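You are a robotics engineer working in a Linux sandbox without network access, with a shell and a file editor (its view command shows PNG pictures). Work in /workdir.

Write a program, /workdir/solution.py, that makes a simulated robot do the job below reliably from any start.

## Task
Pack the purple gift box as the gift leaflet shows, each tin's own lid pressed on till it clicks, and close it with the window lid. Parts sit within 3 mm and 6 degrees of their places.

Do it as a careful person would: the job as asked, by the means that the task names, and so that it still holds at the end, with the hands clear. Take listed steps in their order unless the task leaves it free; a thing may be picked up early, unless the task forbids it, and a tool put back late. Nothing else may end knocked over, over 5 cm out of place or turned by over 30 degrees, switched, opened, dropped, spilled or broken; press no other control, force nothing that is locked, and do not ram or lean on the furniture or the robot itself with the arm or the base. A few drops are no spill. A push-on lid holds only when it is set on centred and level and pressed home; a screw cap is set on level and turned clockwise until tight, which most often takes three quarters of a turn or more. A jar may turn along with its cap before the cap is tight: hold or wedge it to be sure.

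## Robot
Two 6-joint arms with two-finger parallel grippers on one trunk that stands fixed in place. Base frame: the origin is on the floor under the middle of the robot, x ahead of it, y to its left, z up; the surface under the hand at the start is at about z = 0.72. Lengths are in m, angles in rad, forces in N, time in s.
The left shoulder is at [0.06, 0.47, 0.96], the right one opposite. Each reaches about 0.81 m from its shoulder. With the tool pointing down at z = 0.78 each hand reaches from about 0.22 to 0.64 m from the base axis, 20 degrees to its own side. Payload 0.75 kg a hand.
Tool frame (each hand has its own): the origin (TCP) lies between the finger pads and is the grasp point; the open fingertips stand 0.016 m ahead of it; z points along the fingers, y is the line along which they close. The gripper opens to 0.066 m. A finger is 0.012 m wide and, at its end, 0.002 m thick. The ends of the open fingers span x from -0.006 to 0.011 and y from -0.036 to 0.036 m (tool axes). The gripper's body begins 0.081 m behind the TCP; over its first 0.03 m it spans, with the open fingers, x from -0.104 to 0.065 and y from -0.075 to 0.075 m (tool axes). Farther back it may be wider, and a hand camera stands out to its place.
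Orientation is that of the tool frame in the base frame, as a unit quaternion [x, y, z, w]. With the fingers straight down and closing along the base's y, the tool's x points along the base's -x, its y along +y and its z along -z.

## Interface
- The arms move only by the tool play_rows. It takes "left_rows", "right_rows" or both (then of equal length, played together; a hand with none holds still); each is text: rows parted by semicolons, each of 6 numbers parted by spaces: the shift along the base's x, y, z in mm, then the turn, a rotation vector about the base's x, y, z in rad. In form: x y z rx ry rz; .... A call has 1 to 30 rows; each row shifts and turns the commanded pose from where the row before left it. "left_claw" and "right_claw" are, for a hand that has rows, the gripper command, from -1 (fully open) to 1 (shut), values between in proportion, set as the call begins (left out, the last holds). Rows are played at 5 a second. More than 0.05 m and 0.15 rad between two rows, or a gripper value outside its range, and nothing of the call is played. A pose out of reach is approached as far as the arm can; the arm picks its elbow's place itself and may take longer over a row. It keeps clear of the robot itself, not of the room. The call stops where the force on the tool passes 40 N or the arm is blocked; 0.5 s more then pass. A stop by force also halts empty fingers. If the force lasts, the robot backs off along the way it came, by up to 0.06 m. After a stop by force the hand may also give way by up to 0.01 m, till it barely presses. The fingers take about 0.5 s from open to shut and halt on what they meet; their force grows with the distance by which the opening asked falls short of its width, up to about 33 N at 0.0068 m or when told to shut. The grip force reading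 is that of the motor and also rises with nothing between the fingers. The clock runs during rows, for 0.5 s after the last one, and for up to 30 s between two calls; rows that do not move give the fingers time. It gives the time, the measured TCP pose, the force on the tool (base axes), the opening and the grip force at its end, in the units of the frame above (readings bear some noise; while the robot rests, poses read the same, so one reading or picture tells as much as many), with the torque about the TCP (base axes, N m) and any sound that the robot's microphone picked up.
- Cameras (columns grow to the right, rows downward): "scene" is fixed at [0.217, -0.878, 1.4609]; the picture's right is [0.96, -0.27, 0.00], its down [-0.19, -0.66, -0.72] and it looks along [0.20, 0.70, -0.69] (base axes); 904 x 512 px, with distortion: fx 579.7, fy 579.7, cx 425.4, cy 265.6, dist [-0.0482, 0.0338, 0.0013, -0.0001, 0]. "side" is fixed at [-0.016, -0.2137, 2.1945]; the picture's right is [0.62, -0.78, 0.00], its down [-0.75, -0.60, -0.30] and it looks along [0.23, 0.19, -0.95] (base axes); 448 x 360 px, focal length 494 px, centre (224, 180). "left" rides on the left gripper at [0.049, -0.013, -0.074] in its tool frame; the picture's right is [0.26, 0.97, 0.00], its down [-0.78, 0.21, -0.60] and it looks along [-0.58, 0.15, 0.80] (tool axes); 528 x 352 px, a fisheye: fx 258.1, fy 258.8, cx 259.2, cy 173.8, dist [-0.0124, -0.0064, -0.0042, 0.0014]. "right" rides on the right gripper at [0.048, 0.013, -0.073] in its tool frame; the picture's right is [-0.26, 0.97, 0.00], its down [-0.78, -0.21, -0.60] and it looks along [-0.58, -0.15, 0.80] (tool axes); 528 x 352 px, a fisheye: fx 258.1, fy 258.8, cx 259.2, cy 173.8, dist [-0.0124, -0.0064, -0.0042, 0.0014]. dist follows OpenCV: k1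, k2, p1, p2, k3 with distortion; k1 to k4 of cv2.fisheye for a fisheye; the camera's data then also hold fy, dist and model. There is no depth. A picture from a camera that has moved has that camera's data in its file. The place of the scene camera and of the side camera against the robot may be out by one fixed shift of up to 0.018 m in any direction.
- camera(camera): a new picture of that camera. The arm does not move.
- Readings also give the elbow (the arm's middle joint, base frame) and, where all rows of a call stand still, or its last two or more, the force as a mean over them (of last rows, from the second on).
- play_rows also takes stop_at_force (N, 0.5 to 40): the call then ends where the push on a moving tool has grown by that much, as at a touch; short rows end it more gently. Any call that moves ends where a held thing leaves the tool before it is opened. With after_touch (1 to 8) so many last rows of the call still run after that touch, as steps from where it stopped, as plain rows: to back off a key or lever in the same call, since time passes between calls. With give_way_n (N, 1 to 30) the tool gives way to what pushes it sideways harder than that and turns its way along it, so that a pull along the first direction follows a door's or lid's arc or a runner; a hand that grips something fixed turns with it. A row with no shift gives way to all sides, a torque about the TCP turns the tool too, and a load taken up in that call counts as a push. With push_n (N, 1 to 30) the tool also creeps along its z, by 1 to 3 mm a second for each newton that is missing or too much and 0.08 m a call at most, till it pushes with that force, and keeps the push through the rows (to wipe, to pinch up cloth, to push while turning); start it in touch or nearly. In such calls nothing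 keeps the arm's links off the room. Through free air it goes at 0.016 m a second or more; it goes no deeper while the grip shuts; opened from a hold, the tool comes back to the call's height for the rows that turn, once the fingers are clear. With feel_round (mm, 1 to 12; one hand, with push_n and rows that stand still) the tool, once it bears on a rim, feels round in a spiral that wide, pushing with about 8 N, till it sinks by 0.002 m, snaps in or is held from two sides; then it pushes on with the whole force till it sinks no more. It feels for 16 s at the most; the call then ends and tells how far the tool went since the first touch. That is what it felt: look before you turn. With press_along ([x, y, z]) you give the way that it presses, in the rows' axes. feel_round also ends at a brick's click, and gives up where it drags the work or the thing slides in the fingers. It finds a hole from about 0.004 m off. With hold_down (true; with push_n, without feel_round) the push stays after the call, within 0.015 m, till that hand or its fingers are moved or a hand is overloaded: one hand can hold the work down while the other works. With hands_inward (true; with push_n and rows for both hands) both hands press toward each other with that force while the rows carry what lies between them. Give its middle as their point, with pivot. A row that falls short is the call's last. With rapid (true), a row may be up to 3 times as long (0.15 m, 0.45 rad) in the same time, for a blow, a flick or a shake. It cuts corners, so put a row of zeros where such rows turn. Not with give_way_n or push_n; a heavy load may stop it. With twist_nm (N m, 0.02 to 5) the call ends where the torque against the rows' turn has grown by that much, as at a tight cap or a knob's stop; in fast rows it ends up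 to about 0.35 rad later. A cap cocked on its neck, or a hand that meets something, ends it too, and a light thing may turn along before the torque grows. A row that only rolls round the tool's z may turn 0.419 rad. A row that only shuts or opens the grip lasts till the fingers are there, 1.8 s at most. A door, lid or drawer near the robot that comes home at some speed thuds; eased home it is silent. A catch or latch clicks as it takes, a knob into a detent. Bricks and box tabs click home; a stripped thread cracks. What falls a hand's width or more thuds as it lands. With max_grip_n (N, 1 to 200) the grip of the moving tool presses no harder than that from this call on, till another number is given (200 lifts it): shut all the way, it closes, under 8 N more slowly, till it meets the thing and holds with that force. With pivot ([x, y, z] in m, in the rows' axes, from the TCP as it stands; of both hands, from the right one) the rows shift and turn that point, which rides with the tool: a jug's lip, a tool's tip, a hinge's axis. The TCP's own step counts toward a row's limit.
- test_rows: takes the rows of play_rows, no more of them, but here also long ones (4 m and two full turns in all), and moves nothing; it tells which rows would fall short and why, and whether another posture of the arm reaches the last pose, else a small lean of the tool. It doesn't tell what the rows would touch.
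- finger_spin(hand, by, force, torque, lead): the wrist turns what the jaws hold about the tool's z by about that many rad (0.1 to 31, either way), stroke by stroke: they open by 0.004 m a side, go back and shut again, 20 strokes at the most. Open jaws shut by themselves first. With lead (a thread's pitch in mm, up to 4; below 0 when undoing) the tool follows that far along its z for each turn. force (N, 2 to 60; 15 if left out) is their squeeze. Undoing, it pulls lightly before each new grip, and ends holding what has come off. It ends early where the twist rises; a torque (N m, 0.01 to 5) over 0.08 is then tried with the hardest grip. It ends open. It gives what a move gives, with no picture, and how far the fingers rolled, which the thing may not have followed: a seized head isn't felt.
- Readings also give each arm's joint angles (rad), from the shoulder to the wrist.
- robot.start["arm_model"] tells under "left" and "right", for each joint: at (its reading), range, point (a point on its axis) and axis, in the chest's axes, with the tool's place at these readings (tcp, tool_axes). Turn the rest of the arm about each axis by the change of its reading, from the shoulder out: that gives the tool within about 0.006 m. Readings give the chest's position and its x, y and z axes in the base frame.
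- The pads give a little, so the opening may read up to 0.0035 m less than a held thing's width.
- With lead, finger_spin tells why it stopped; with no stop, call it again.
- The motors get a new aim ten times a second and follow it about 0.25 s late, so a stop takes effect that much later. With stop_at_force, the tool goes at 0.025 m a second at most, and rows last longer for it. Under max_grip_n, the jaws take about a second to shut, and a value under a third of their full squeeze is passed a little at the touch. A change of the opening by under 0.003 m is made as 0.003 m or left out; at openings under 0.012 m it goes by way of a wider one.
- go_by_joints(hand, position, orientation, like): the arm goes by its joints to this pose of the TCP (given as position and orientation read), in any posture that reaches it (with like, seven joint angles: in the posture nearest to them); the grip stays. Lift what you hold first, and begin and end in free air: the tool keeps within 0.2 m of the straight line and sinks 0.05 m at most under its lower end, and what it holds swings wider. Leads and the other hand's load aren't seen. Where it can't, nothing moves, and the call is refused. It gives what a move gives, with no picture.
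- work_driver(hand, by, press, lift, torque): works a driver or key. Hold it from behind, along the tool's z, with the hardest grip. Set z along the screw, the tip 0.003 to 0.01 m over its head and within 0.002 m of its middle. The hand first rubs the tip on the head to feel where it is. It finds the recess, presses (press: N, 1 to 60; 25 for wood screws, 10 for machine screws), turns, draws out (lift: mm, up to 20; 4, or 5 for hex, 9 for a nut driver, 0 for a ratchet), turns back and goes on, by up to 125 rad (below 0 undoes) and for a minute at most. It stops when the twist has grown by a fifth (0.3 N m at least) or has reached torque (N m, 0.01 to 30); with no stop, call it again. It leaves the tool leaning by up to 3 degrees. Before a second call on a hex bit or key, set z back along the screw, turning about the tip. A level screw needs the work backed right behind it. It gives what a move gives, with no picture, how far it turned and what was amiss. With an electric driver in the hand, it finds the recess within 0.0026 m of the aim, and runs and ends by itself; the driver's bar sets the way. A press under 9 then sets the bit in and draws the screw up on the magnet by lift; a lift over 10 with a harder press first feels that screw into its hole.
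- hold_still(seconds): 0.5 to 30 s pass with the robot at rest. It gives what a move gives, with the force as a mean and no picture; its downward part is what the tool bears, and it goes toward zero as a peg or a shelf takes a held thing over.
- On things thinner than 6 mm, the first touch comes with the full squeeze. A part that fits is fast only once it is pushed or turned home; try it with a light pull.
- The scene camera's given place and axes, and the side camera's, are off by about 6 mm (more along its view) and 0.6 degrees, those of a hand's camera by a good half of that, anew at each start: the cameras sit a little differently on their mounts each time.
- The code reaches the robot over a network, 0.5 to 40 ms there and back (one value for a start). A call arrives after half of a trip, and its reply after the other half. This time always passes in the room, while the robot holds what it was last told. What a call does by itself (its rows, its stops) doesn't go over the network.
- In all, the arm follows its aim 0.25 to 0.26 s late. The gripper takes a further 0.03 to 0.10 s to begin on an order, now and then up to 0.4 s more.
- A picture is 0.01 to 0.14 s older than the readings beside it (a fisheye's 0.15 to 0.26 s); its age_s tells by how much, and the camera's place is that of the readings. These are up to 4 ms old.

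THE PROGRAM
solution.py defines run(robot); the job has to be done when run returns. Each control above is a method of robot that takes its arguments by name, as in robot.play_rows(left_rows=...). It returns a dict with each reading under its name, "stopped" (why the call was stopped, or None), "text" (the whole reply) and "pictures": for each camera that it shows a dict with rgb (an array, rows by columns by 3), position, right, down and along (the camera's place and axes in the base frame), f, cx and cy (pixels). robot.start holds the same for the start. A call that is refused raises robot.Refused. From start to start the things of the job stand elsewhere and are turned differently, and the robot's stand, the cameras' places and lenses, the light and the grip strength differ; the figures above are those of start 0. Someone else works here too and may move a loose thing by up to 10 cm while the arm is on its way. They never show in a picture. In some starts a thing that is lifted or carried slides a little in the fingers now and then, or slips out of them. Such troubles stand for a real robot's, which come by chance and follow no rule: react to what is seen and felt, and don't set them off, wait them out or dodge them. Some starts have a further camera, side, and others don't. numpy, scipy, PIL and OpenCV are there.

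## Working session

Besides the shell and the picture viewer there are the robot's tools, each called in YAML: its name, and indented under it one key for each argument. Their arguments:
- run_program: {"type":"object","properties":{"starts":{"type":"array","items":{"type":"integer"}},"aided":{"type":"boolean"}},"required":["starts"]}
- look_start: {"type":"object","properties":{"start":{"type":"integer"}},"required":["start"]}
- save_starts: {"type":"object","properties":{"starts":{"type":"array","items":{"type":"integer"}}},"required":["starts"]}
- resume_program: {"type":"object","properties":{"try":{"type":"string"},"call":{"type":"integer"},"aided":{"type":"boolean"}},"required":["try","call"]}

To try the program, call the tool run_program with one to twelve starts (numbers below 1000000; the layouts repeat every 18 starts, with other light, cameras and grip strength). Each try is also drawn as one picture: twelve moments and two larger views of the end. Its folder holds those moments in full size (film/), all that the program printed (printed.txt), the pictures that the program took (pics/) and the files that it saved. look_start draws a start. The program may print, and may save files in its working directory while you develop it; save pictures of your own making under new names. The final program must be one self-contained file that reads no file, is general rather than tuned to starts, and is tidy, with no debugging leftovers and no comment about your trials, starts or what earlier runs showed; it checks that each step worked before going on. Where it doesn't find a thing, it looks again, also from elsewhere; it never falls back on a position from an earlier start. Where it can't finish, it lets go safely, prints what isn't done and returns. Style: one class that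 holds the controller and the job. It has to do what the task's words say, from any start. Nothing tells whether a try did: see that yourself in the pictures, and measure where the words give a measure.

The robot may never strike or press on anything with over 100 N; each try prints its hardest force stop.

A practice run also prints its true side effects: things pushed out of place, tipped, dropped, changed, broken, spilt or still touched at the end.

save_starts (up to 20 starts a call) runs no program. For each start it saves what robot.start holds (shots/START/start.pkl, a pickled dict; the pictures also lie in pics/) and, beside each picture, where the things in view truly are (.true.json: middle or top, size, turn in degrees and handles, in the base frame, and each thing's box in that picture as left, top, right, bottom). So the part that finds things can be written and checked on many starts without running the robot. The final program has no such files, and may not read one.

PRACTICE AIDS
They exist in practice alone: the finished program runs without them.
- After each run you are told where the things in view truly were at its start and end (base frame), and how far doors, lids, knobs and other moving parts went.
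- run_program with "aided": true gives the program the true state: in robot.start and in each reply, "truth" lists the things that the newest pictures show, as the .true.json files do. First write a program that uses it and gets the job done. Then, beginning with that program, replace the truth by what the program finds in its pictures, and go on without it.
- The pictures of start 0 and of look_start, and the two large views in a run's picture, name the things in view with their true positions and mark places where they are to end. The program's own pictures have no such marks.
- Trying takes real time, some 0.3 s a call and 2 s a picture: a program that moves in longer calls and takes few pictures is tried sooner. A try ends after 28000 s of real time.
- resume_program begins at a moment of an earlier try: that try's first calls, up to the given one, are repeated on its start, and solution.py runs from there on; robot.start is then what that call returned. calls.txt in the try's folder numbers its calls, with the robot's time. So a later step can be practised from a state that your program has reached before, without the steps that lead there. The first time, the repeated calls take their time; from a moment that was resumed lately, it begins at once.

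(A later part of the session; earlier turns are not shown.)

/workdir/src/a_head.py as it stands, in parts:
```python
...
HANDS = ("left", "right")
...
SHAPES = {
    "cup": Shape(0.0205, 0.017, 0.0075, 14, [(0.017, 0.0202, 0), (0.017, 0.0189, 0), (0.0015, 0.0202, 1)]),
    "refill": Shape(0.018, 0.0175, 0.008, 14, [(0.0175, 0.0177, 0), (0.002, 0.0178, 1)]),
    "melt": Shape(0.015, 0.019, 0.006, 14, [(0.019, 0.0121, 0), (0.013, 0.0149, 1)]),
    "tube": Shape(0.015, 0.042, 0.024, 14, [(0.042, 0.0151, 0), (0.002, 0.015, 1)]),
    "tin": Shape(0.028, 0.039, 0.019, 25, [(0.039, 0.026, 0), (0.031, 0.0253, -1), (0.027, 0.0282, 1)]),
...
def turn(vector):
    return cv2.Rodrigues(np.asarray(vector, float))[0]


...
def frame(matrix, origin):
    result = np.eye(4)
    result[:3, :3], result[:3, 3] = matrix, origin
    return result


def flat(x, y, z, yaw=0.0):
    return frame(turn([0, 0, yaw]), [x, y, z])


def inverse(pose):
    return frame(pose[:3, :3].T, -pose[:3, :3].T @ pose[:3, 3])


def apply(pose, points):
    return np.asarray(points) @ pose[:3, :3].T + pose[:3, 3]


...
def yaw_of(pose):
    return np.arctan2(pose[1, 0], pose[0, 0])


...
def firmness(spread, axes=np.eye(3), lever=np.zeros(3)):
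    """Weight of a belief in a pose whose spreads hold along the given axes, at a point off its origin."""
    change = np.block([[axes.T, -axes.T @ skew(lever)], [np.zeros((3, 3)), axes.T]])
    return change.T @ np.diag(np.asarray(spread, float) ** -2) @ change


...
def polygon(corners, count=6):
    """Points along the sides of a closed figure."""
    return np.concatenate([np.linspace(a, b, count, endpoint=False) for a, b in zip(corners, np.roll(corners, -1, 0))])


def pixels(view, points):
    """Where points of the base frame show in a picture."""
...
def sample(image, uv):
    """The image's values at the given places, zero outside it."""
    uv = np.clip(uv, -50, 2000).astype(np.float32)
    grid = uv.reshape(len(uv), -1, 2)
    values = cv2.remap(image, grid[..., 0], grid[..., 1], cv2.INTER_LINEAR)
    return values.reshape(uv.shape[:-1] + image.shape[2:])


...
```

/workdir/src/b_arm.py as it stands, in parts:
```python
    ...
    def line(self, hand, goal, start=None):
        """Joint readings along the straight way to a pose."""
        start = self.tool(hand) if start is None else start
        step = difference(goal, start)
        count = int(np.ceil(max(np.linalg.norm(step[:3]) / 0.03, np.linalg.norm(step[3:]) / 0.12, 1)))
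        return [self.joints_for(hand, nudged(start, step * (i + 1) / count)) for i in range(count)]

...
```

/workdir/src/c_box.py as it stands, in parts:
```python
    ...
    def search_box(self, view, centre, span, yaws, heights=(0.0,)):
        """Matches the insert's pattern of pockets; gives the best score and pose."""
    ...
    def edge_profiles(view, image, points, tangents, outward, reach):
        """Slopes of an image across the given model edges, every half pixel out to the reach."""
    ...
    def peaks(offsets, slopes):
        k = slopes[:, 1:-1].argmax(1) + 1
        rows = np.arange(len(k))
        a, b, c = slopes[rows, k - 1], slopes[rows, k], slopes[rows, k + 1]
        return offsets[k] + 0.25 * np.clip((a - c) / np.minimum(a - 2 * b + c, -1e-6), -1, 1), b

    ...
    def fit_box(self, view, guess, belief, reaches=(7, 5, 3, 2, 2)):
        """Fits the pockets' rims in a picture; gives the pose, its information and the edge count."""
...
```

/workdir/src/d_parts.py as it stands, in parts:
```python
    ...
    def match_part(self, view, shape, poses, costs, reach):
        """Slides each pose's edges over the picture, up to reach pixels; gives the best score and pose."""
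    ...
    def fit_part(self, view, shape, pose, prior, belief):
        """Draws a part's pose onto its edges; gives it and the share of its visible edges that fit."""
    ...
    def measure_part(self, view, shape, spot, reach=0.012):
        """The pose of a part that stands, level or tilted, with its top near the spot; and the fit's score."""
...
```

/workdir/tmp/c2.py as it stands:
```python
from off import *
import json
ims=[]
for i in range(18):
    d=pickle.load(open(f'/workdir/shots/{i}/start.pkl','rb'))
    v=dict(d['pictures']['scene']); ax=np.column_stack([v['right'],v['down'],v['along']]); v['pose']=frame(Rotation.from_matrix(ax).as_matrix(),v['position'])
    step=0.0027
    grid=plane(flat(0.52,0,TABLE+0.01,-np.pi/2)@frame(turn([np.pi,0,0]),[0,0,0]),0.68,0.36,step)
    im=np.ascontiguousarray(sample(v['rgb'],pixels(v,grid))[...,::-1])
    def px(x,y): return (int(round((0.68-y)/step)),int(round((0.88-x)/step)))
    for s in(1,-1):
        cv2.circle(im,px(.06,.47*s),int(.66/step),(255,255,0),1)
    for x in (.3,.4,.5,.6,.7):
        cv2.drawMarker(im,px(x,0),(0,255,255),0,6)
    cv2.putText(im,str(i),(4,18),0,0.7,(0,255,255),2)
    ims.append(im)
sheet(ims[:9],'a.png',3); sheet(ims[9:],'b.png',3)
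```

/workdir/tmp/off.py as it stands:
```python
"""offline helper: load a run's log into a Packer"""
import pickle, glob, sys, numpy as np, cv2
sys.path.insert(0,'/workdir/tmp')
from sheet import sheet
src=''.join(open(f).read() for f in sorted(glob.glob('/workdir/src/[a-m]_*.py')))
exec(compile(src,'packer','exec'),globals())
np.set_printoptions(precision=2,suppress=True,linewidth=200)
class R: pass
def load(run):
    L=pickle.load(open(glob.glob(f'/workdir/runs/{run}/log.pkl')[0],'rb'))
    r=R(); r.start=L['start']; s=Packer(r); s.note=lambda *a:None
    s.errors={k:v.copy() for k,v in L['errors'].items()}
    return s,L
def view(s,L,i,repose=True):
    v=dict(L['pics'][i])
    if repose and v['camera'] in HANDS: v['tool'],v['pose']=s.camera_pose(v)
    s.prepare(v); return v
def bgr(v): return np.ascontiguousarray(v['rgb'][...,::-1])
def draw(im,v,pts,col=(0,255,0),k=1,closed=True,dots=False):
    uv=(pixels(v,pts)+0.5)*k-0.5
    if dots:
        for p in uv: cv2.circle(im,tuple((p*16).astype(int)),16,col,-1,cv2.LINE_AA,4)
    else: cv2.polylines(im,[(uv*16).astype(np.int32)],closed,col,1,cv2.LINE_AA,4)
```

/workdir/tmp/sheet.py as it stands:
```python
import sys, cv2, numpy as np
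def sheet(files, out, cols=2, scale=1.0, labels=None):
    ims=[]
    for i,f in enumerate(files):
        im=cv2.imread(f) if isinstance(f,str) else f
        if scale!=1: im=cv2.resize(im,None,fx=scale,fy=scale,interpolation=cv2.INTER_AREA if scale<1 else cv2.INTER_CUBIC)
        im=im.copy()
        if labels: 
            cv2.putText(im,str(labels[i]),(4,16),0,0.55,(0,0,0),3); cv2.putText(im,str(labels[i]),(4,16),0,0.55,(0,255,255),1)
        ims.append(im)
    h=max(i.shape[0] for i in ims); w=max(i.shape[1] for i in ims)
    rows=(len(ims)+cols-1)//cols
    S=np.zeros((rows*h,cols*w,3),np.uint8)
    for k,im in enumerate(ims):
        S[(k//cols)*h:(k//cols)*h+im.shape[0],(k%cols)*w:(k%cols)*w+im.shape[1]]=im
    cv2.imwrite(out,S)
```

View /workdir/tmp/a.png

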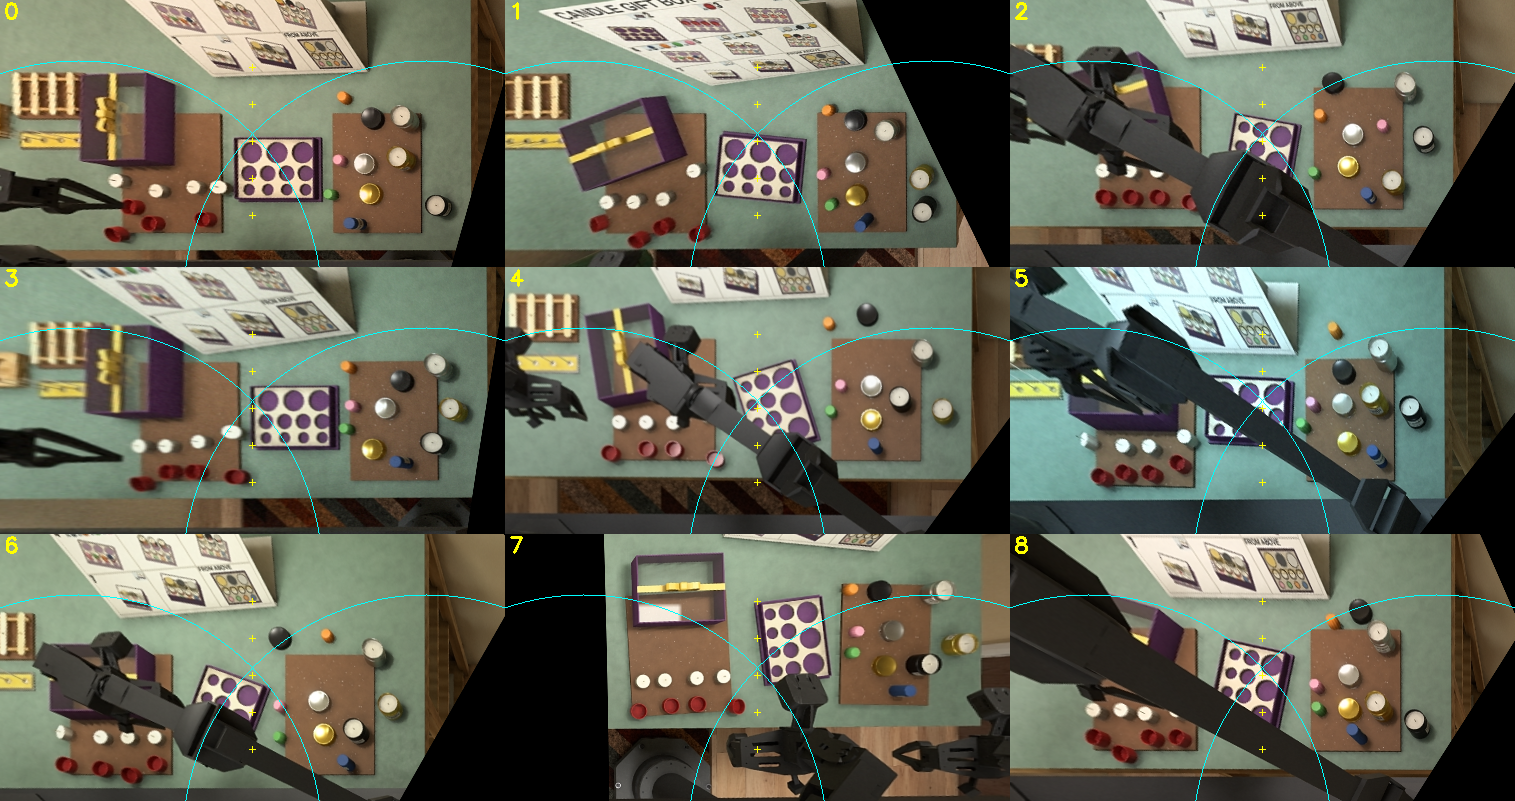

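View /workdir/tmp/b.png

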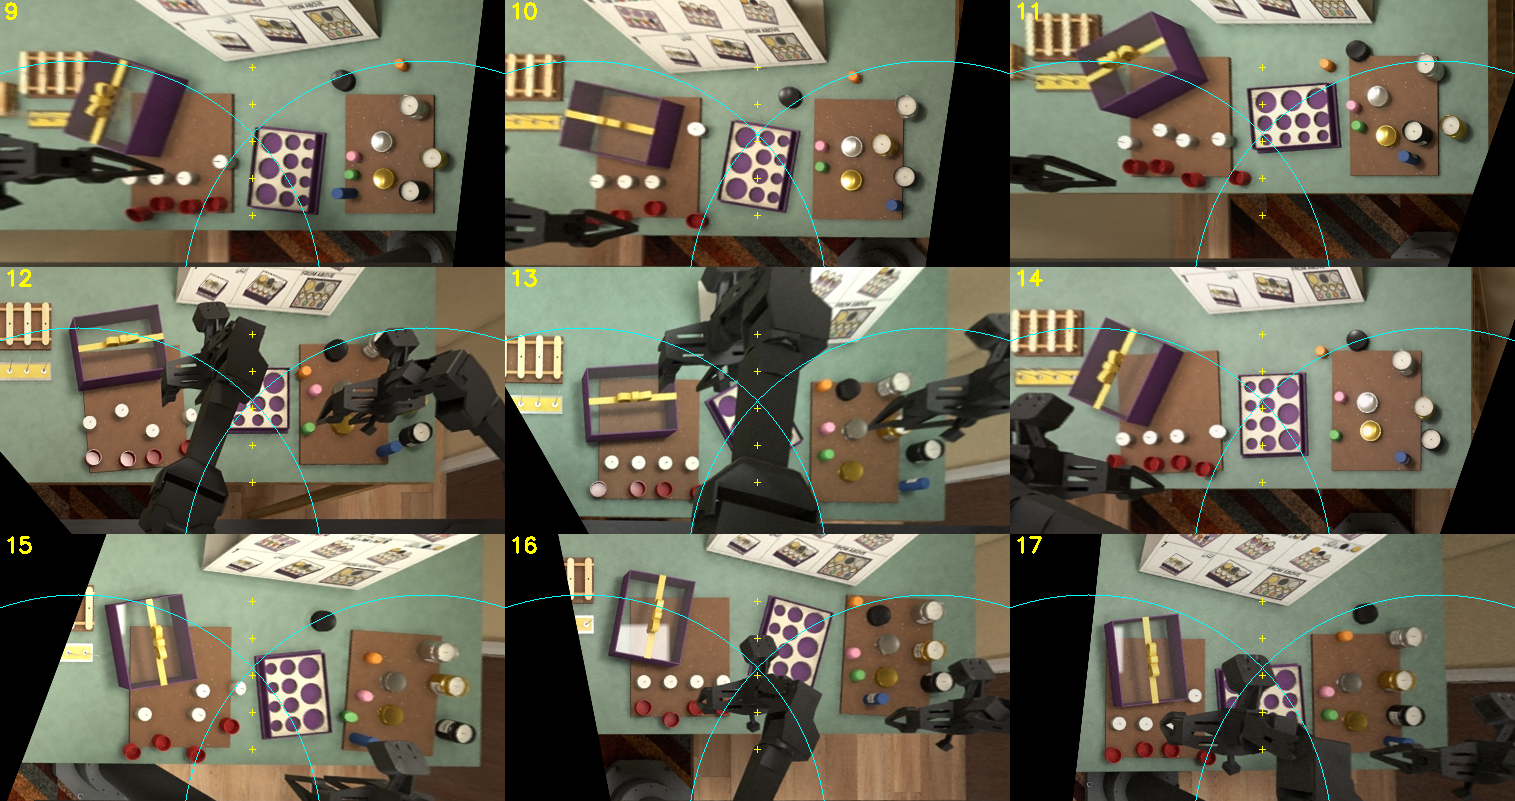

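```bash
cd /workdir; cat > tmp/c3.py <<'E'
from off import *
ims=[]
for run in ('012_start0','010_start0','010_start5','007_start0','007_start5','007_start16','009_start0'):
    s,L=load(run)
    for i,p in enumerate(L['pics']):
        if p['camera'] not in HANDS or not p.get('truth'): continue
        t=[t for t in p['truth'] if 'blue' in t['name']]
        if not t: continue
        v=view(s,L,i); c=np.array(t[0]['centre']); D=np.linalg.norm(c-v['pose'][:3,3]); uv=pixels(v,c)
        if D<0.19 and 40<uv[0]<480 and 40<uv[1]<250 and sample(v['free'],uv[None])[0] and t[0]['tilt']<3:
            print(run,i,p['tag'],round(D,3),t[0]['foot_top_z'])
            u,w=uv.astype(int); im=cv2.copyMakeBorder(bgr(v),70,70,70,70,0)[w+10:w+130,u+10:u+130]
            ims.append(cv2.resize(im,None,fx=3,fy=3,interpolation=cv2.INTER_CUBIC))
sheet(ims[:8],'a.png',4)
E
cd tmp; python3 c3.py
```

```text
012_start0 22 pre blue match tube 0.147 [0.726, 0.768]
012_start0 23 pre blue match tube 0.14 [0.726, 0.768]
012_start0 24 gripped blue match tube 0.108 [0.726, 0.768]
010_start0 38 round 4 green wax melt 0.149 [0.726, 0.768]
010_start0 41 round 6 blue match tube 0.157 [0.726, 0.768]
010_start0 42 round 6 blue match tube 0.134 [0.726, 0.768]
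010_start0 43 round 6 blue match tube 0.135 [0.726, 0.768]
010_start0 44 round 6 blue match tube 0.133 [0.726, 0.768]
010_start0 45 round 6 blue match tube 0.137 [0.726, 0.768]
010_start0 46 round 6 blue match tube 0.135 [0.726, 0.768]
010_start5 41 round 6 blue match tube 0.151 [0.726, 0.768]
010_start5 42 round 6 blue match tube 0.129 [0.726, 0.768]
010_start5 43 round 6 blue match tube 0.128 [0.726, 0.768]
010_start5 44 round 6 blue match tube 0.128 [0.726, 0.768]
010_start5 45 round 6 blue match tube 0.132 [0.726, 0.768]
010_start5 46 round 6 blue match tube 0.128 [0.726, 0.768]
010_start5 50 round 7 lid 0.148 [0.726, 0.768]
007_start0 20 close blue match tube 0.164 [0.726, 0.768]
007_start5 20 close blue match tube 0.158 [0.726, 0.768]
007_start16 20 close blue match tube 0.158 [0.726, 0.768]
```

View /workdir/tmp/a.png

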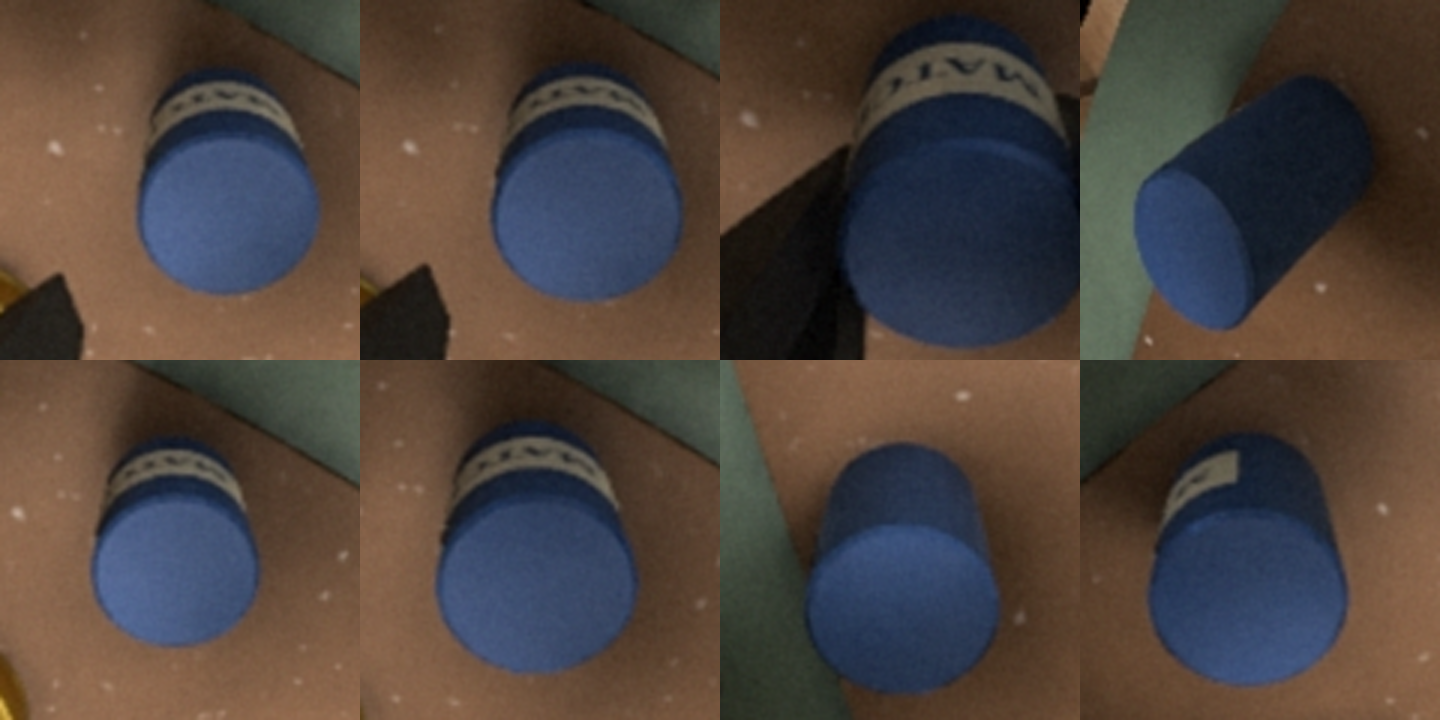

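```bash
cd /workdir; cat > tmp/c4.py <<'E'
from off import *
import off,collections
KEY={'cup':'cup','refill':'refill','melt':'melt','tube':'tube','candle':'tin'}
kind_of=lambda n:[KEY[k] for k in KEY if k in n][0]
data=[]
for run in ('012_start0','012_start5','010_start0','010_start5'):
    s,L=load(run)
    for i,p in enumerate(L['pics']):
        if not p['tag'].startswith(('pre','round')) or not p.get('truth'): continue
        v=view(s,L,i)
        if 'lid' in p['tag']: continue
        ts=[t for t in p['truth'] if t['name'] in p['tag']]
        if not ts: continue
        t=min(ts,key=lambda t:np.linalg.norm(np.array(t['centre'][:2])-v['tool'][:2,3]))
        if np.linalg.norm(np.array(t['centre'][:2])-v['tool'][:2,3])>0.03: continue
        data.append((run,i,s,v,t))
def ev(kind,shape):
    out=collections.defaultdict(list)
    for run,i,s,v,t in data:
        if kind_of(t['name'])!=kind: continue
        P,sc,share=s.measure_part(v,shape,np.array(t['centre']),0.015)
        P,share=s.fit_part(v,shape,P,P,firmness([.01,.01,.02,.08,.08,.001],lever=shape.height*P[:3,2]))
        P,share=s.fit_part(v,shape,P,P,firmness([.01,.01,.02,.08,.08,.001],lever=shape.height*P[:3,2]))
        H={'refill':.028}.get(kind,shape.height); tl=np.radians(t['tilt'])
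        foot=t['centre'][2]-H/2*np.cos(tl)
        out[run+' '+t['name']].append(((P[2,3]-foot)*1000,np.degrees(np.arccos(P[2,2]))-t['tilt'],sc,share))
    for k,a in out.items():
        a=np.array(a); print('  ',k,len(a),'dz %.1f+-%.1f tilt err %.1f sc %.2f sh %.2f'%(np.median(a[:,0]),a[:,0].std(),np.abs(a[:,1]).mean(),a[:,2].mean(),a[:,3].mean()))
for k in ('cup','refill','melt','tube','tin'): print(k); ev(k,SHAPES[k])
for e in ([(0.042,0.0145,0),(0.001,0.0149,1)],[(0.042,0.0143,0),(0.0005,0.0148,1)],[(0.042,0.0147,0),(0.0005,0.0148,1)]):
    print(e); ev('tube',SHAPES['tube']._replace(edges=e))
E
cd tmp; python3 c4.py
```

```text
cup
   012_start5 red tea light cup 8 dz 0.4+-2.2 tilt err 4.6 sc 0.64 sh 0.55
   010_start0 red tea light cup 12 dz 1.1+-1.9 tilt err 2.6 sc 0.64 sh 0.72
   010_start5 red tea light cup 18 dz 0.4+-2.2 tilt err 3.9 sc 0.64 sh 0.66
refill
   012_start5 tea light refill 6 dz -0.4+-2.3 tilt err 3.1 sc 0.69 sh 0.76
   010_start0 tea light refill 12 dz -0.6+-0.4 tilt err 1.3 sc 0.76 sh 0.89
   010_start5 tea light refill 6 dz -0.4+-0.8 tilt err 1.1 sc 0.77 sh 0.89
melt
   012_start0 green wax melt 1 dz -0.5+-0.0 tilt err 1.7 sc 0.52 sh 0.67
   012_start0 orange wax melt 2 dz 0.7+-0.0 tilt err 1.5 sc 0.65 sh 0.74
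   010_start0 pink wax melt 6 dz 1.5+-0.7 tilt err 2.7 sc 0.55 sh 0.66
   010_start0 green wax melt 6 dz -1.1+-0.8 tilt err 3.5 sc 0.50 sh 0.70
   010_start5 pink wax melt 6 dz 1.1+-0.6 tilt err 3.2 sc 0.53 sh 0.60
   010_start5 green wax melt 6 dz -1.2+-1.0 tilt err 2.9 sc 0.47 sh 0.64
tube
   012_start0 blue match tube 2 dz -4.8+-1.7 tilt err 2.8 sc 0.63 sh 0.77
   010_start0 blue match tube 6 dz -4.4+-2.3 tilt err 1.1 sc 0.66 sh 0.83
   010_start5 blue match tube 6 dz -4.4+-1.9 tilt err 1.5 sc 0.61 sh 0.84
tin
   012_start0 gold gift candle 1 dz -1.6+-0.0 tilt err 0.5 sc 0.61 sh 0.71
   012_start0 black gift candle 2 dz 1.2+-0.5 tilt err 0.9 sc 0.74 sh 0.86
   012_start0 silver gift candle 1 dz 1.4+-0.0 tilt err 1.4 sc 0.53 sh 0.75
   010_start0 black gift candle 6 dz 1.2+-2.6 tilt err 4.5 sc 0.74 sh 0.75
   010_start0 silver gift candle 6 dz -1.3+-3.5 tilt err 4.0 sc 0.55 sh 0.67
   010_start5 gold gift candle 6 dz -2.1+-1.2 tilt err 1.6 sc 0.65 sh 0.72
   010_start5 black gift candle 6 dz -0.2+-1.8 tilt err 6.1 sc 0.71 sh 0.78
   010_start5 silver gift candle 6 dz -1.8+-1.0 tilt err 4.6 sc 0.56 sh 0.73
[(0.042, 0.0145, 0), (0.001, 0.0149, 1)]
   012_start0 blue match tube 2 dz -2.1+-0.7 tilt err 13.4 sc 0.62 sh 0.68
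   010_start0 blue match tube 6 dz 0.1+-1.3 tilt err 1.6 sc 0.65 sh 0.88
   010_start5 blue match tube 6 dz 0.2+-1.3 tilt err 1.4 sc 0.62 sh 0.87
[(0.042, 0.0143, 0), (0.0005, 0.0148, 1)]
   012_start0 blue match tube 2 dz -0.6+-0.7 tilt err 13.6 sc 0.61 sh 0.71
   010_start0 blue match tube 6 dz 1.2+-1.8 tilt err 3.2 sc 0.64 sh 0.89
   010_start5 blue match tube 6 dz 1.1+-1.9 tilt err 2.9 sc 0.61 sh 0.87
[(0.042, 0.0147, 0), (0.0005, 0.0148, 1)]
   012_start0 blue match tube 2 dz -3.6+-0.6 tilt err 13.3 sc 0.62 sh 0.71
   010_start0 blue match tube 6 dz -1.0+-1.3 tilt err 1.5 sc 0.66 sh 0.86
   010_start5 blue match tube 6 dz -0.6+-1.4 tilt err 1.1 sc 0.62 sh 0.88
```

```bash
cd /workdir; cat > tmp/c5.py <<'E'
exec(open('c4.py').read().split('def ev')[0])
rows=[]
for kind,rad,edges in (('tube',.015,[(0.042,0.0145,0),(0.001,0.0149,1)]),('tin',.0272,None)):
  sh=SHAPES[kind]
  if edges: sh=sh._replace(edges=edges)
  n=0
  for run,i,s,v,t in data:
    if kind_of(t['name'])!=kind or t['tilt']>2: continue
    n+=1
    if n%2 and kind=='tin': continue
    P0=flat(*t['centre'][:2],t['foot_top_z'][0])
    sc,P=s.match_part(v,sh,[P0],[0],30)
    P,share=s.fit_part(v,sh,P,P,firmness([.01,.01,.001,.002,.002,.001]))
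    eye=apply(inverse(P),v['pose'][:3,3]); a0=np.arctan2(eye[1],eye[0])
    a=a0+np.linspace(-1,1,110); z=np.arange(0.044,-0.006,-0.0002)
    pts=np.stack([np.cos(a)[None]*rad+0*z[:,None],np.sin(a)[None]*rad+0*z[:,None],z[:,None]+0*a],-1)
    im=np.ascontiguousarray(np.clip(sample(v['rgb'],pixels(v,apply(P,pts)))*1.6,0,255).astype(np.uint8)[...,::-1])
    for zz in (0,10,20,30,40):
        r=int((44-zz)*5); cv2.line(im,(0,r),(8,r),(0,255,255)); cv2.putText(im,str(zz),(10,r+4),0,0.35,(0,255,255))
    rows.append(im)
sheet(rows[:26],'a.png',13)
E
cd tmp; python3 c5.py
```

```text
(no output)
```

View /workdir/tmp/a.png

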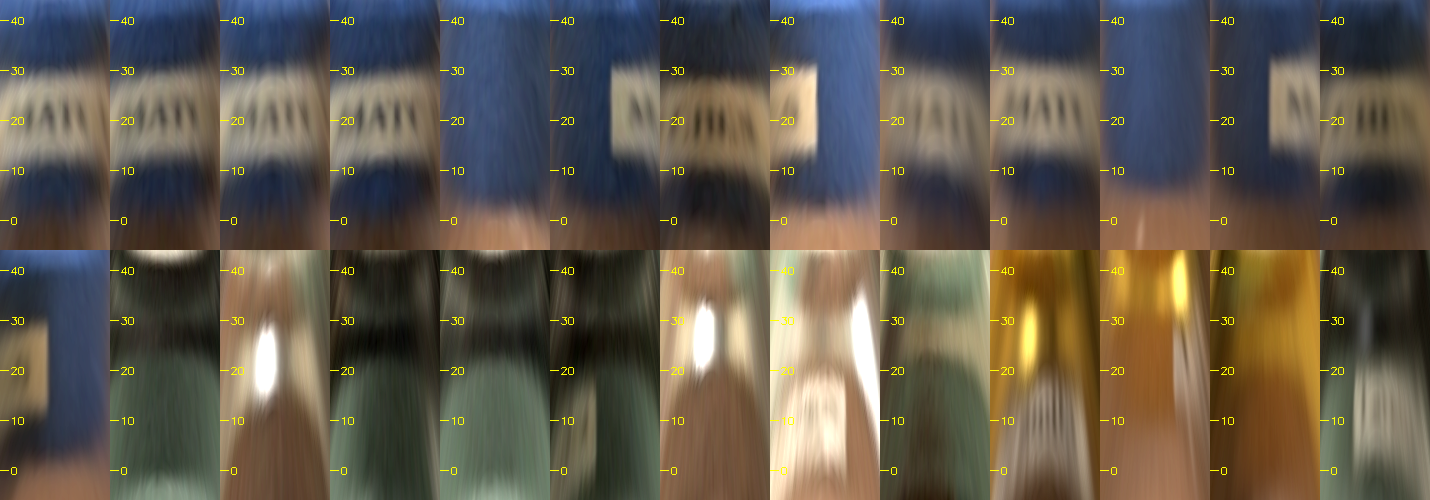

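```bash
cd /workdir; sed -i 's|"tube": Shape(.*|"tube": Shape(0.015, 0.042, 0.017, 16, [(0.042, 0.0145, 0), (0.03, 0.015, 1), (0.012, 0.015, 1), (0.001, 0.0149, 1)]),|; s|^FLOOR = .*|FLOOR = -0.0075|' src/a_head.py
cat > tmp/c6.py <<'E'
from off import *
import sys
s,L=load('012_start5')
ims=[]
def rect(x,y,z): return polygon(np.array([[-x,-y,z],[x,-y,z],[x,y,z],[-x,y,z]]),20)
for i in (5,9):
    v=view(s,L,i); B,info,n=s.fit_box(v,L['pics'][10]['box'],firmness([.02]*3+[.05]*3))
    k=3; im=cv2.resize(bgr(v),None,fx=k,fy=k,interpolation=cv2.INTER_CUBIC); im=np.clip(im*1.5,0,255).astype(np.uint8)
    draw(im,v,apply(B,rect(.105,.080,0)),(0,255,0),k,dots=True)
    draw(im,v,apply(B,rect(.107,.082,.0075)),(0,255,255),k,dots=True)
    draw(im,v,apply(B,rect(.113,.088,-.0095)),(0,0,255),k,dots=True)
    uv=pixels(v,apply(B,rect(.12,.095,0)))*k; a=np.maximum(uv.min(0).astype(int),0); b=uv.max(0).astype(int)
    ims.append(im[a[1]:b[1],a[0]:b[0]])
sheet(ims,'a.png',2)
E
cd tmp; python3 c6.py
```

```text
(no output)
```

View /workdir/tmp/a.png

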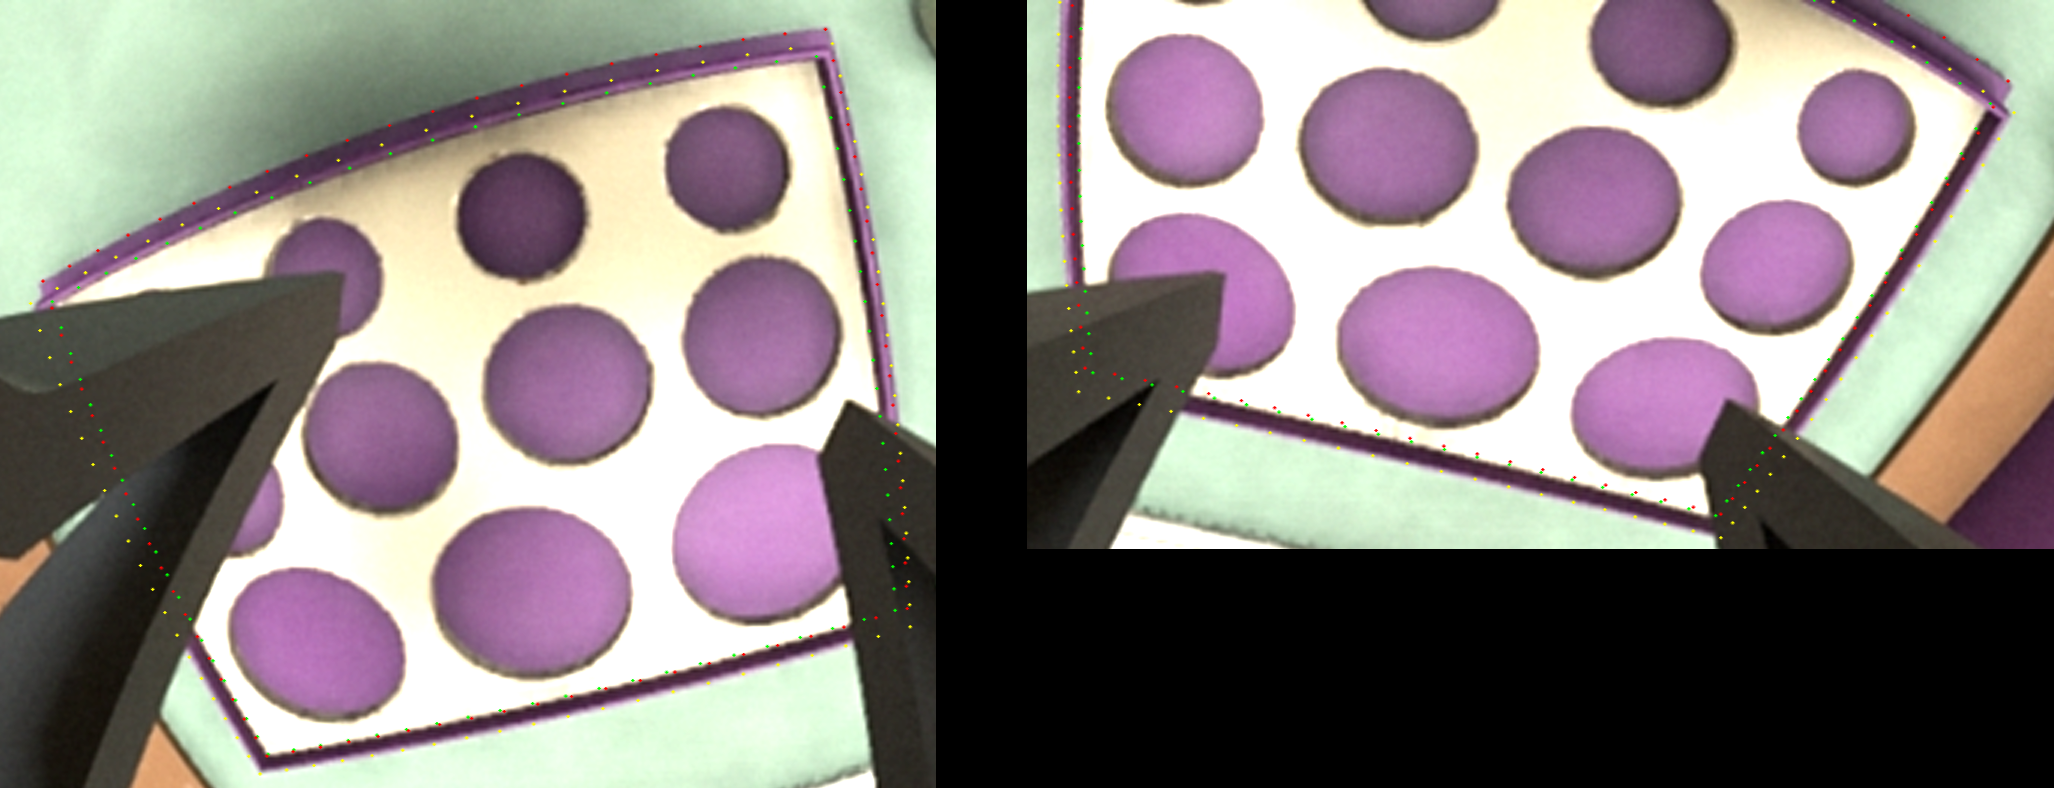

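```bash
cd /workdir; cat > tmp/c7.py <<'E'
from off import *
R={'in':[],'out':[]}
for run in ('012_start5','012_start0','010_start0','010_start5'):
  s,L=load(run)
  for i,p in enumerate(L['pics']):
    if p['tag']!='calib': continue
    v=view(s,L,i); box=[q['box'] for q in L['pics'] if q['tag']!='calib' and q['box'] is not None][0]
    sc,g=s.search_box(v,box[:3,3],0.05,yaw_of(box)+np.arange(-3,4)*0.04)
    B,info,n=s.fit_box(v,g,firmness([.02]*3+[.05]*3),(9,7,5,3,2,2))
    if n<200: continue
    eye=apply(inverse(B),v['pose'][:3,3]); G=np.ascontiguousarray(v['smooth'][...,1])
    for ax in(0,1):
      for sg in(1,-1):
        half=(.1055,.0805)[ax]; other=(.07,.095)[ax]
        t=np.linspace(-other,other,15); u=half+np.arange(-.012,.03,.0001)
        pts=np.zeros((15,len(u),3)); pts[...,ax]=sg*u; pts[...,1-ax]=t[:,None]
        uv=pixels(v,apply(B,pts)); g=sample(G,uv); pu=sample(v['purple'],uv); fr=sample(v['free'],uv).all(1)
        slope=(half-sg*eye[ax])/eye[2]
        for k in range(15):
            w=np.where(pu[k]>.5)[0]; 
            if not fr[k] or len(w)<10: continue
            seg=[x for x in np.split(w,np.where(np.diff(w)>25)[0]+1) if x[0]>40 and x[-1]<len(u)-30]
            if len(seg)!=1: continue
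            a,b=seg[0][0],seg[0][-1]; d=cv2.GaussianBlur(np.gradient(g[k])[None],(0,0),3)[0]
            ia=a-25+d[a-25:a+15].argmin(); ib=b-15+d[b-15:b+25].argmax()
            R['in'].append((ax,sg,slope,u[ia]-half)); R['out'].append((ax,sg,slope,u[ib]-half))
for k,a in R.items():
    a=np.array(a); print(k)
    for lo in np.arange(-1.0,1.8,0.2):
        m=(a[:,2]>=lo)&(a[:,2]<lo+.2)
        if m.sum()>5: print(' slope %.2f'%a[m,2].mean(),' '.join('%d%+d:%6.2f(%3d)'%(ax,sg,np.median(a[mm,3])*1000 if mm.any() else np.nan,mm.sum()) for ax in(0,1) for sg in(1,-1) for mm in [m&(a[:,0]==ax)&(a[:,1]==sg)]))
E
cd tmp; python3 c7.py
```

```text
in
 slope -0.07 0+1: -1.60( 12) 0-1: -1.70(  7) 1+1:   nan(  0) 1-1: -1.90( 36)
 slope 0.10 0+1: -1.15( 34) 0-1: -1.50( 48) 1+1: -1.20( 10) 1-1: -1.40(142)
 slope 0.30 0+1: -0.80(136) 0-1: -1.10( 95) 1+1: -1.00(102) 1-1: -1.20(161)
 slope 0.49 0+1: -0.70(101) 0-1: -0.80(134) 1+1: -0.40(159) 1-1: -1.00(129)
 slope 0.69 0+1: -0.30(122) 0-1: -0.40( 98) 1+1: -0.10(105) 1-1:   nan(  0)
 slope 0.90 0+1: -0.00( 27) 0-1:   nan(  0) 1+1:  0.30( 78) 1-1:   nan(  0)
 slope 1.10 0+1:   nan(  0) 0-1:  0.60( 37) 1+1:  1.20( 49) 1-1:   nan(  0)
 slope 1.25 0+1:  0.70( 25) 0-1:  2.30( 37) 1+1:  1.80( 13) 1-1:   nan(  0)
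out
 slope -0.07 0+1:  8.20( 12) 0-1:  7.40(  7) 1+1:   nan(  0) 1-1:  7.40( 36)
 slope 0.10 0+1:  6.70( 34) 0-1:  6.50( 48) 1+1:  6.25( 10) 1-1:  6.40(142)
 slope 0.30 0+1:  5.50(136) 0-1:  5.50( 95) 1+1:  5.70(102) 1-1:  5.20(161)
 slope 0.49 0+1:  4.80(101) 0-1:  3.60(134) 1+1:  4.40(159) 1-1:  4.40(129)
 slope 0.69 0+1:  5.70(122) 0-1:  5.30( 98) 1+1:  5.30(105) 1-1:   nan(  0)
 slope 0.90 0+1:  6.90( 27) 0-1:   nan(  0) 1+1:  8.00( 78) 1-1:   nan(  0)
 slope 1.10 0+1:   nan(  0) 0-1:  8.70( 37) 1+1:  9.90( 49) 1-1:   nan(  0)
 slope 1.25 0+1: 11.30( 25) 0-1: 10.30( 37) 1+1: 10.80( 13) 1-1:   nan(  0)
```

```bash
cd /workdir; cat > tmp/c8.py <<'E'
from off import *
for run in ('009_start0','007_start0','007_start5','007_start16','010_start0','010_start5'):
  s,L=load(run); print(run,[(i,p['tag']) for i,p in enumerate(L['pics']) if p['tag'] in('wlid','lid','bow') or 'wl' in p['tag']], set(p['tag'].split()[0] for p in L['pics'] if p['tag']))
s,L=load('009_start0')
ims=[bgr(p) for p in L['pics'] if p['tag'].startswith(('wlid','bow'))]
print(len(ims)); sheet(ims[:9],'a.png',3)
E
cd tmp; python3 c8.py
```

```text
009_start0 [(24, 'wlid'), (25, 'wlid'), (26, 'wlid'), (27, 'wlid')] {'silverlid', 'blacklid', 'silver', 'goldlid', 'calib', 'wlid'}
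007_start0 [(47, 'lid'), (48, 'lid'), (49, 'lid'), (50, 'lid'), (51, 'lid')] {'fingers', 'close', 'calib', 'survey', 'lid'}
007_start5 [(47, 'lid'), (48, 'lid'), (49, 'lid'), (50, 'lid'), (51, 'lid')] {'fingers', 'close', 'calib', 'survey', 'lid'}
007_start16 [(47, 'lid'), (48, 'lid'), (49, 'lid'), (50, 'lid'), (51, 'lid')] {'fingers', 'close', 'calib', 'survey', 'lid'}
010_start0 [] {'calib', 'survey', 'touch', 'round'}
010_start5 [] {'calib', 'survey', 'touch', 'round'}
4
```

View /workdir/tmp/a.png

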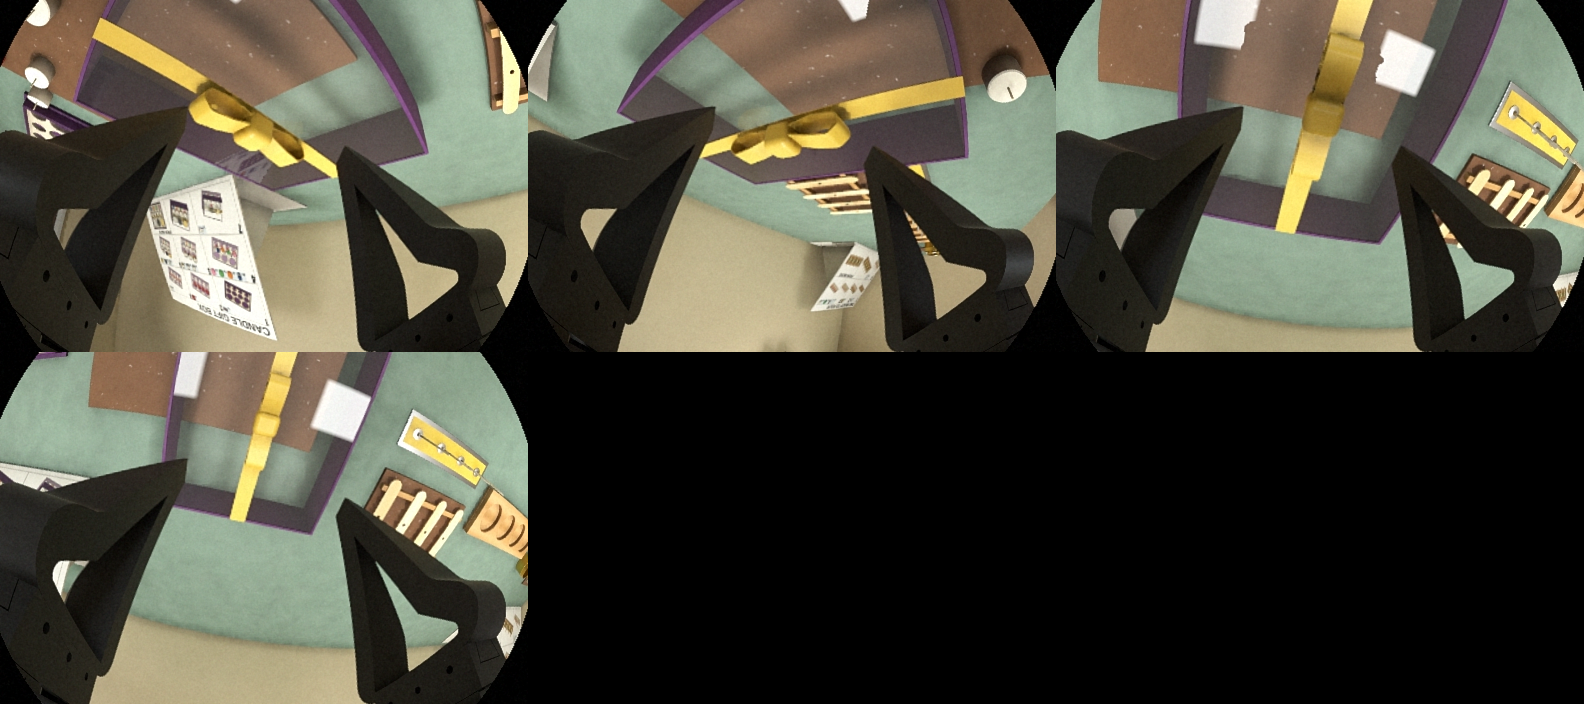

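```bash
cd /workdir; cat > tmp/c9.py <<'E'
from off import *
from scipy.optimize import least_squares
def chans(v):
    r,g,b=cv2.split(v['smooth']+6); t=r+g+b
    return np.ascontiguousarray((r+b-2*g)/t*300), np.ascontiguousarray((np.minimum(r,g)-b)/t*300)
def model(P,dims,eye):
    hx,hy,h,w=dims; pts=[];tan=[];out=[];kind=[]
    e=apply(inverse(P),eye)
    for ax in(0,1):
        for sg in(1,-1):
            half=(hx,hy); t=np.linspace(-1,1,24)*(half[1-ax]-.006); p=np.zeros((24,3)); p[:,ax]=sg*half[ax]; p[:,1-ax]=t
            p[:,2]=-h if sg*e[ax]>half[ax] else 0
            pts.append(p); tan.append(np.tile(np.eye(3)[1-ax],(24,1))); out.append(np.tile(np.eye(3)[ax]*sg,(24,1))); kind+=[0]*24
    for sg in(1,-1):
        t=np.r_[np.linspace(-.108,-.06,8),np.linspace(.06,.108,8)]; pts.append(np.c_[t,0*t+sg*w,0*t]); tan.append(np.tile([1,0,0],(16,1))); out.append(np.tile([0,sg,0],(16,1))); kind+=[1]*16
    return np.concatenate(pts),np.concatenate(tan),np.concatenate(out),np.array(kind)
for run,idx,g in (('009_start0',[24,25,26,27],(.54,.318,0.02)),('007_start0',[47,48,49,50,51],(.54,.318,0.02))):
    s,L=load(run); V=[view(s,L,i) for i in idx]; C=[chans(v) for v in V]
    x=np.r_[g[0],g[1],.778,0,0,g[2],.113,.088,.053,.006]
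    pose=lambda x:frame(turn(x[3:6]),x[:3])
    for reach in(16,12,8,5,3,2,2):
        obs=[]
        for v,c in zip(V,C):
            P=pose(x); p,t,o,k=model(P,x[6:],v['pose'][:3,3]); T=np.zeros((len(p),2)); G=np.zeros(len(p),bool)
            for kk in(0,1):
                uv,nr,of,sl,good=s.edge_profiles(v,c[kk],apply(P,p),t@P[:3,:3].T,o@P[:3,:3].T,reach); sh,st=s.peaks(of,-sl)
                m=k==kk; T[m]=(uv+sh[:,None]*nr)[m]; G[m]=(good&(st>12))[m]
            obs.append((T,nr,G))
        def res(x): return np.concatenate([((pixels(v,apply(pose(x),model(pose(x),x[6:],v['pose'][:3,3])[0]))-T)*nr).sum(1)[G] for v,(T,nr,G) in zip(V,obs)]+[(x[6:]-[.113,.088,.053,.006])*(3000 if reach>5 else 10)])
        r=least_squares(res,x,loss='cauchy',f_scale=reach/3,x_scale=.001); x=r.x
    print(run,x*1000,np.median(np.abs(r.fun)),len(r.fun))
    if run=='009_start0':
        ims=[];P=pose(x)
        for v in V[:3]:
            k=4; im=cv2.resize(bgr(v),None,fx=k,fy=k,interpolation=cv2.INTER_CUBIC)
            draw(im,v,apply(P,model(P,x[6:],v['pose'][:3,3])[0]),(0,255,0),k,dots=True)
            for z in(0,.014): draw(im,v,apply(P,[[-.008,-.008,z],[.008,-.008,z],[.008,.008,z],[-.008,.008,z]]),(255,0,0),k)
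            for xx in(-.045,.045): draw(im,v,apply(P,[[xx,-.006,0],[xx,.006,0],[xx,.006,.016],[xx,-.006,.016]]),(0,0,255),k)
            u,w=(pixels(v,P[:3,3])*k).astype(int); ims.append(im[max(w-330,0):w+250,u-300:u+300])
        sheet(ims,'a.png',3)
E
cd tmp; python3 c9.py
```

```text
009_start0 [547.39 313.14 776.41 -21.97  19.96  -1.61 110.61  85.87  52.79   9.42] 0.26018257263573874 297
007_start0 [547.05 313.25 776.53 -21.61  27.29   1.78 110.7   85.72  53.     9.27] 0.32859220852125337 360
```

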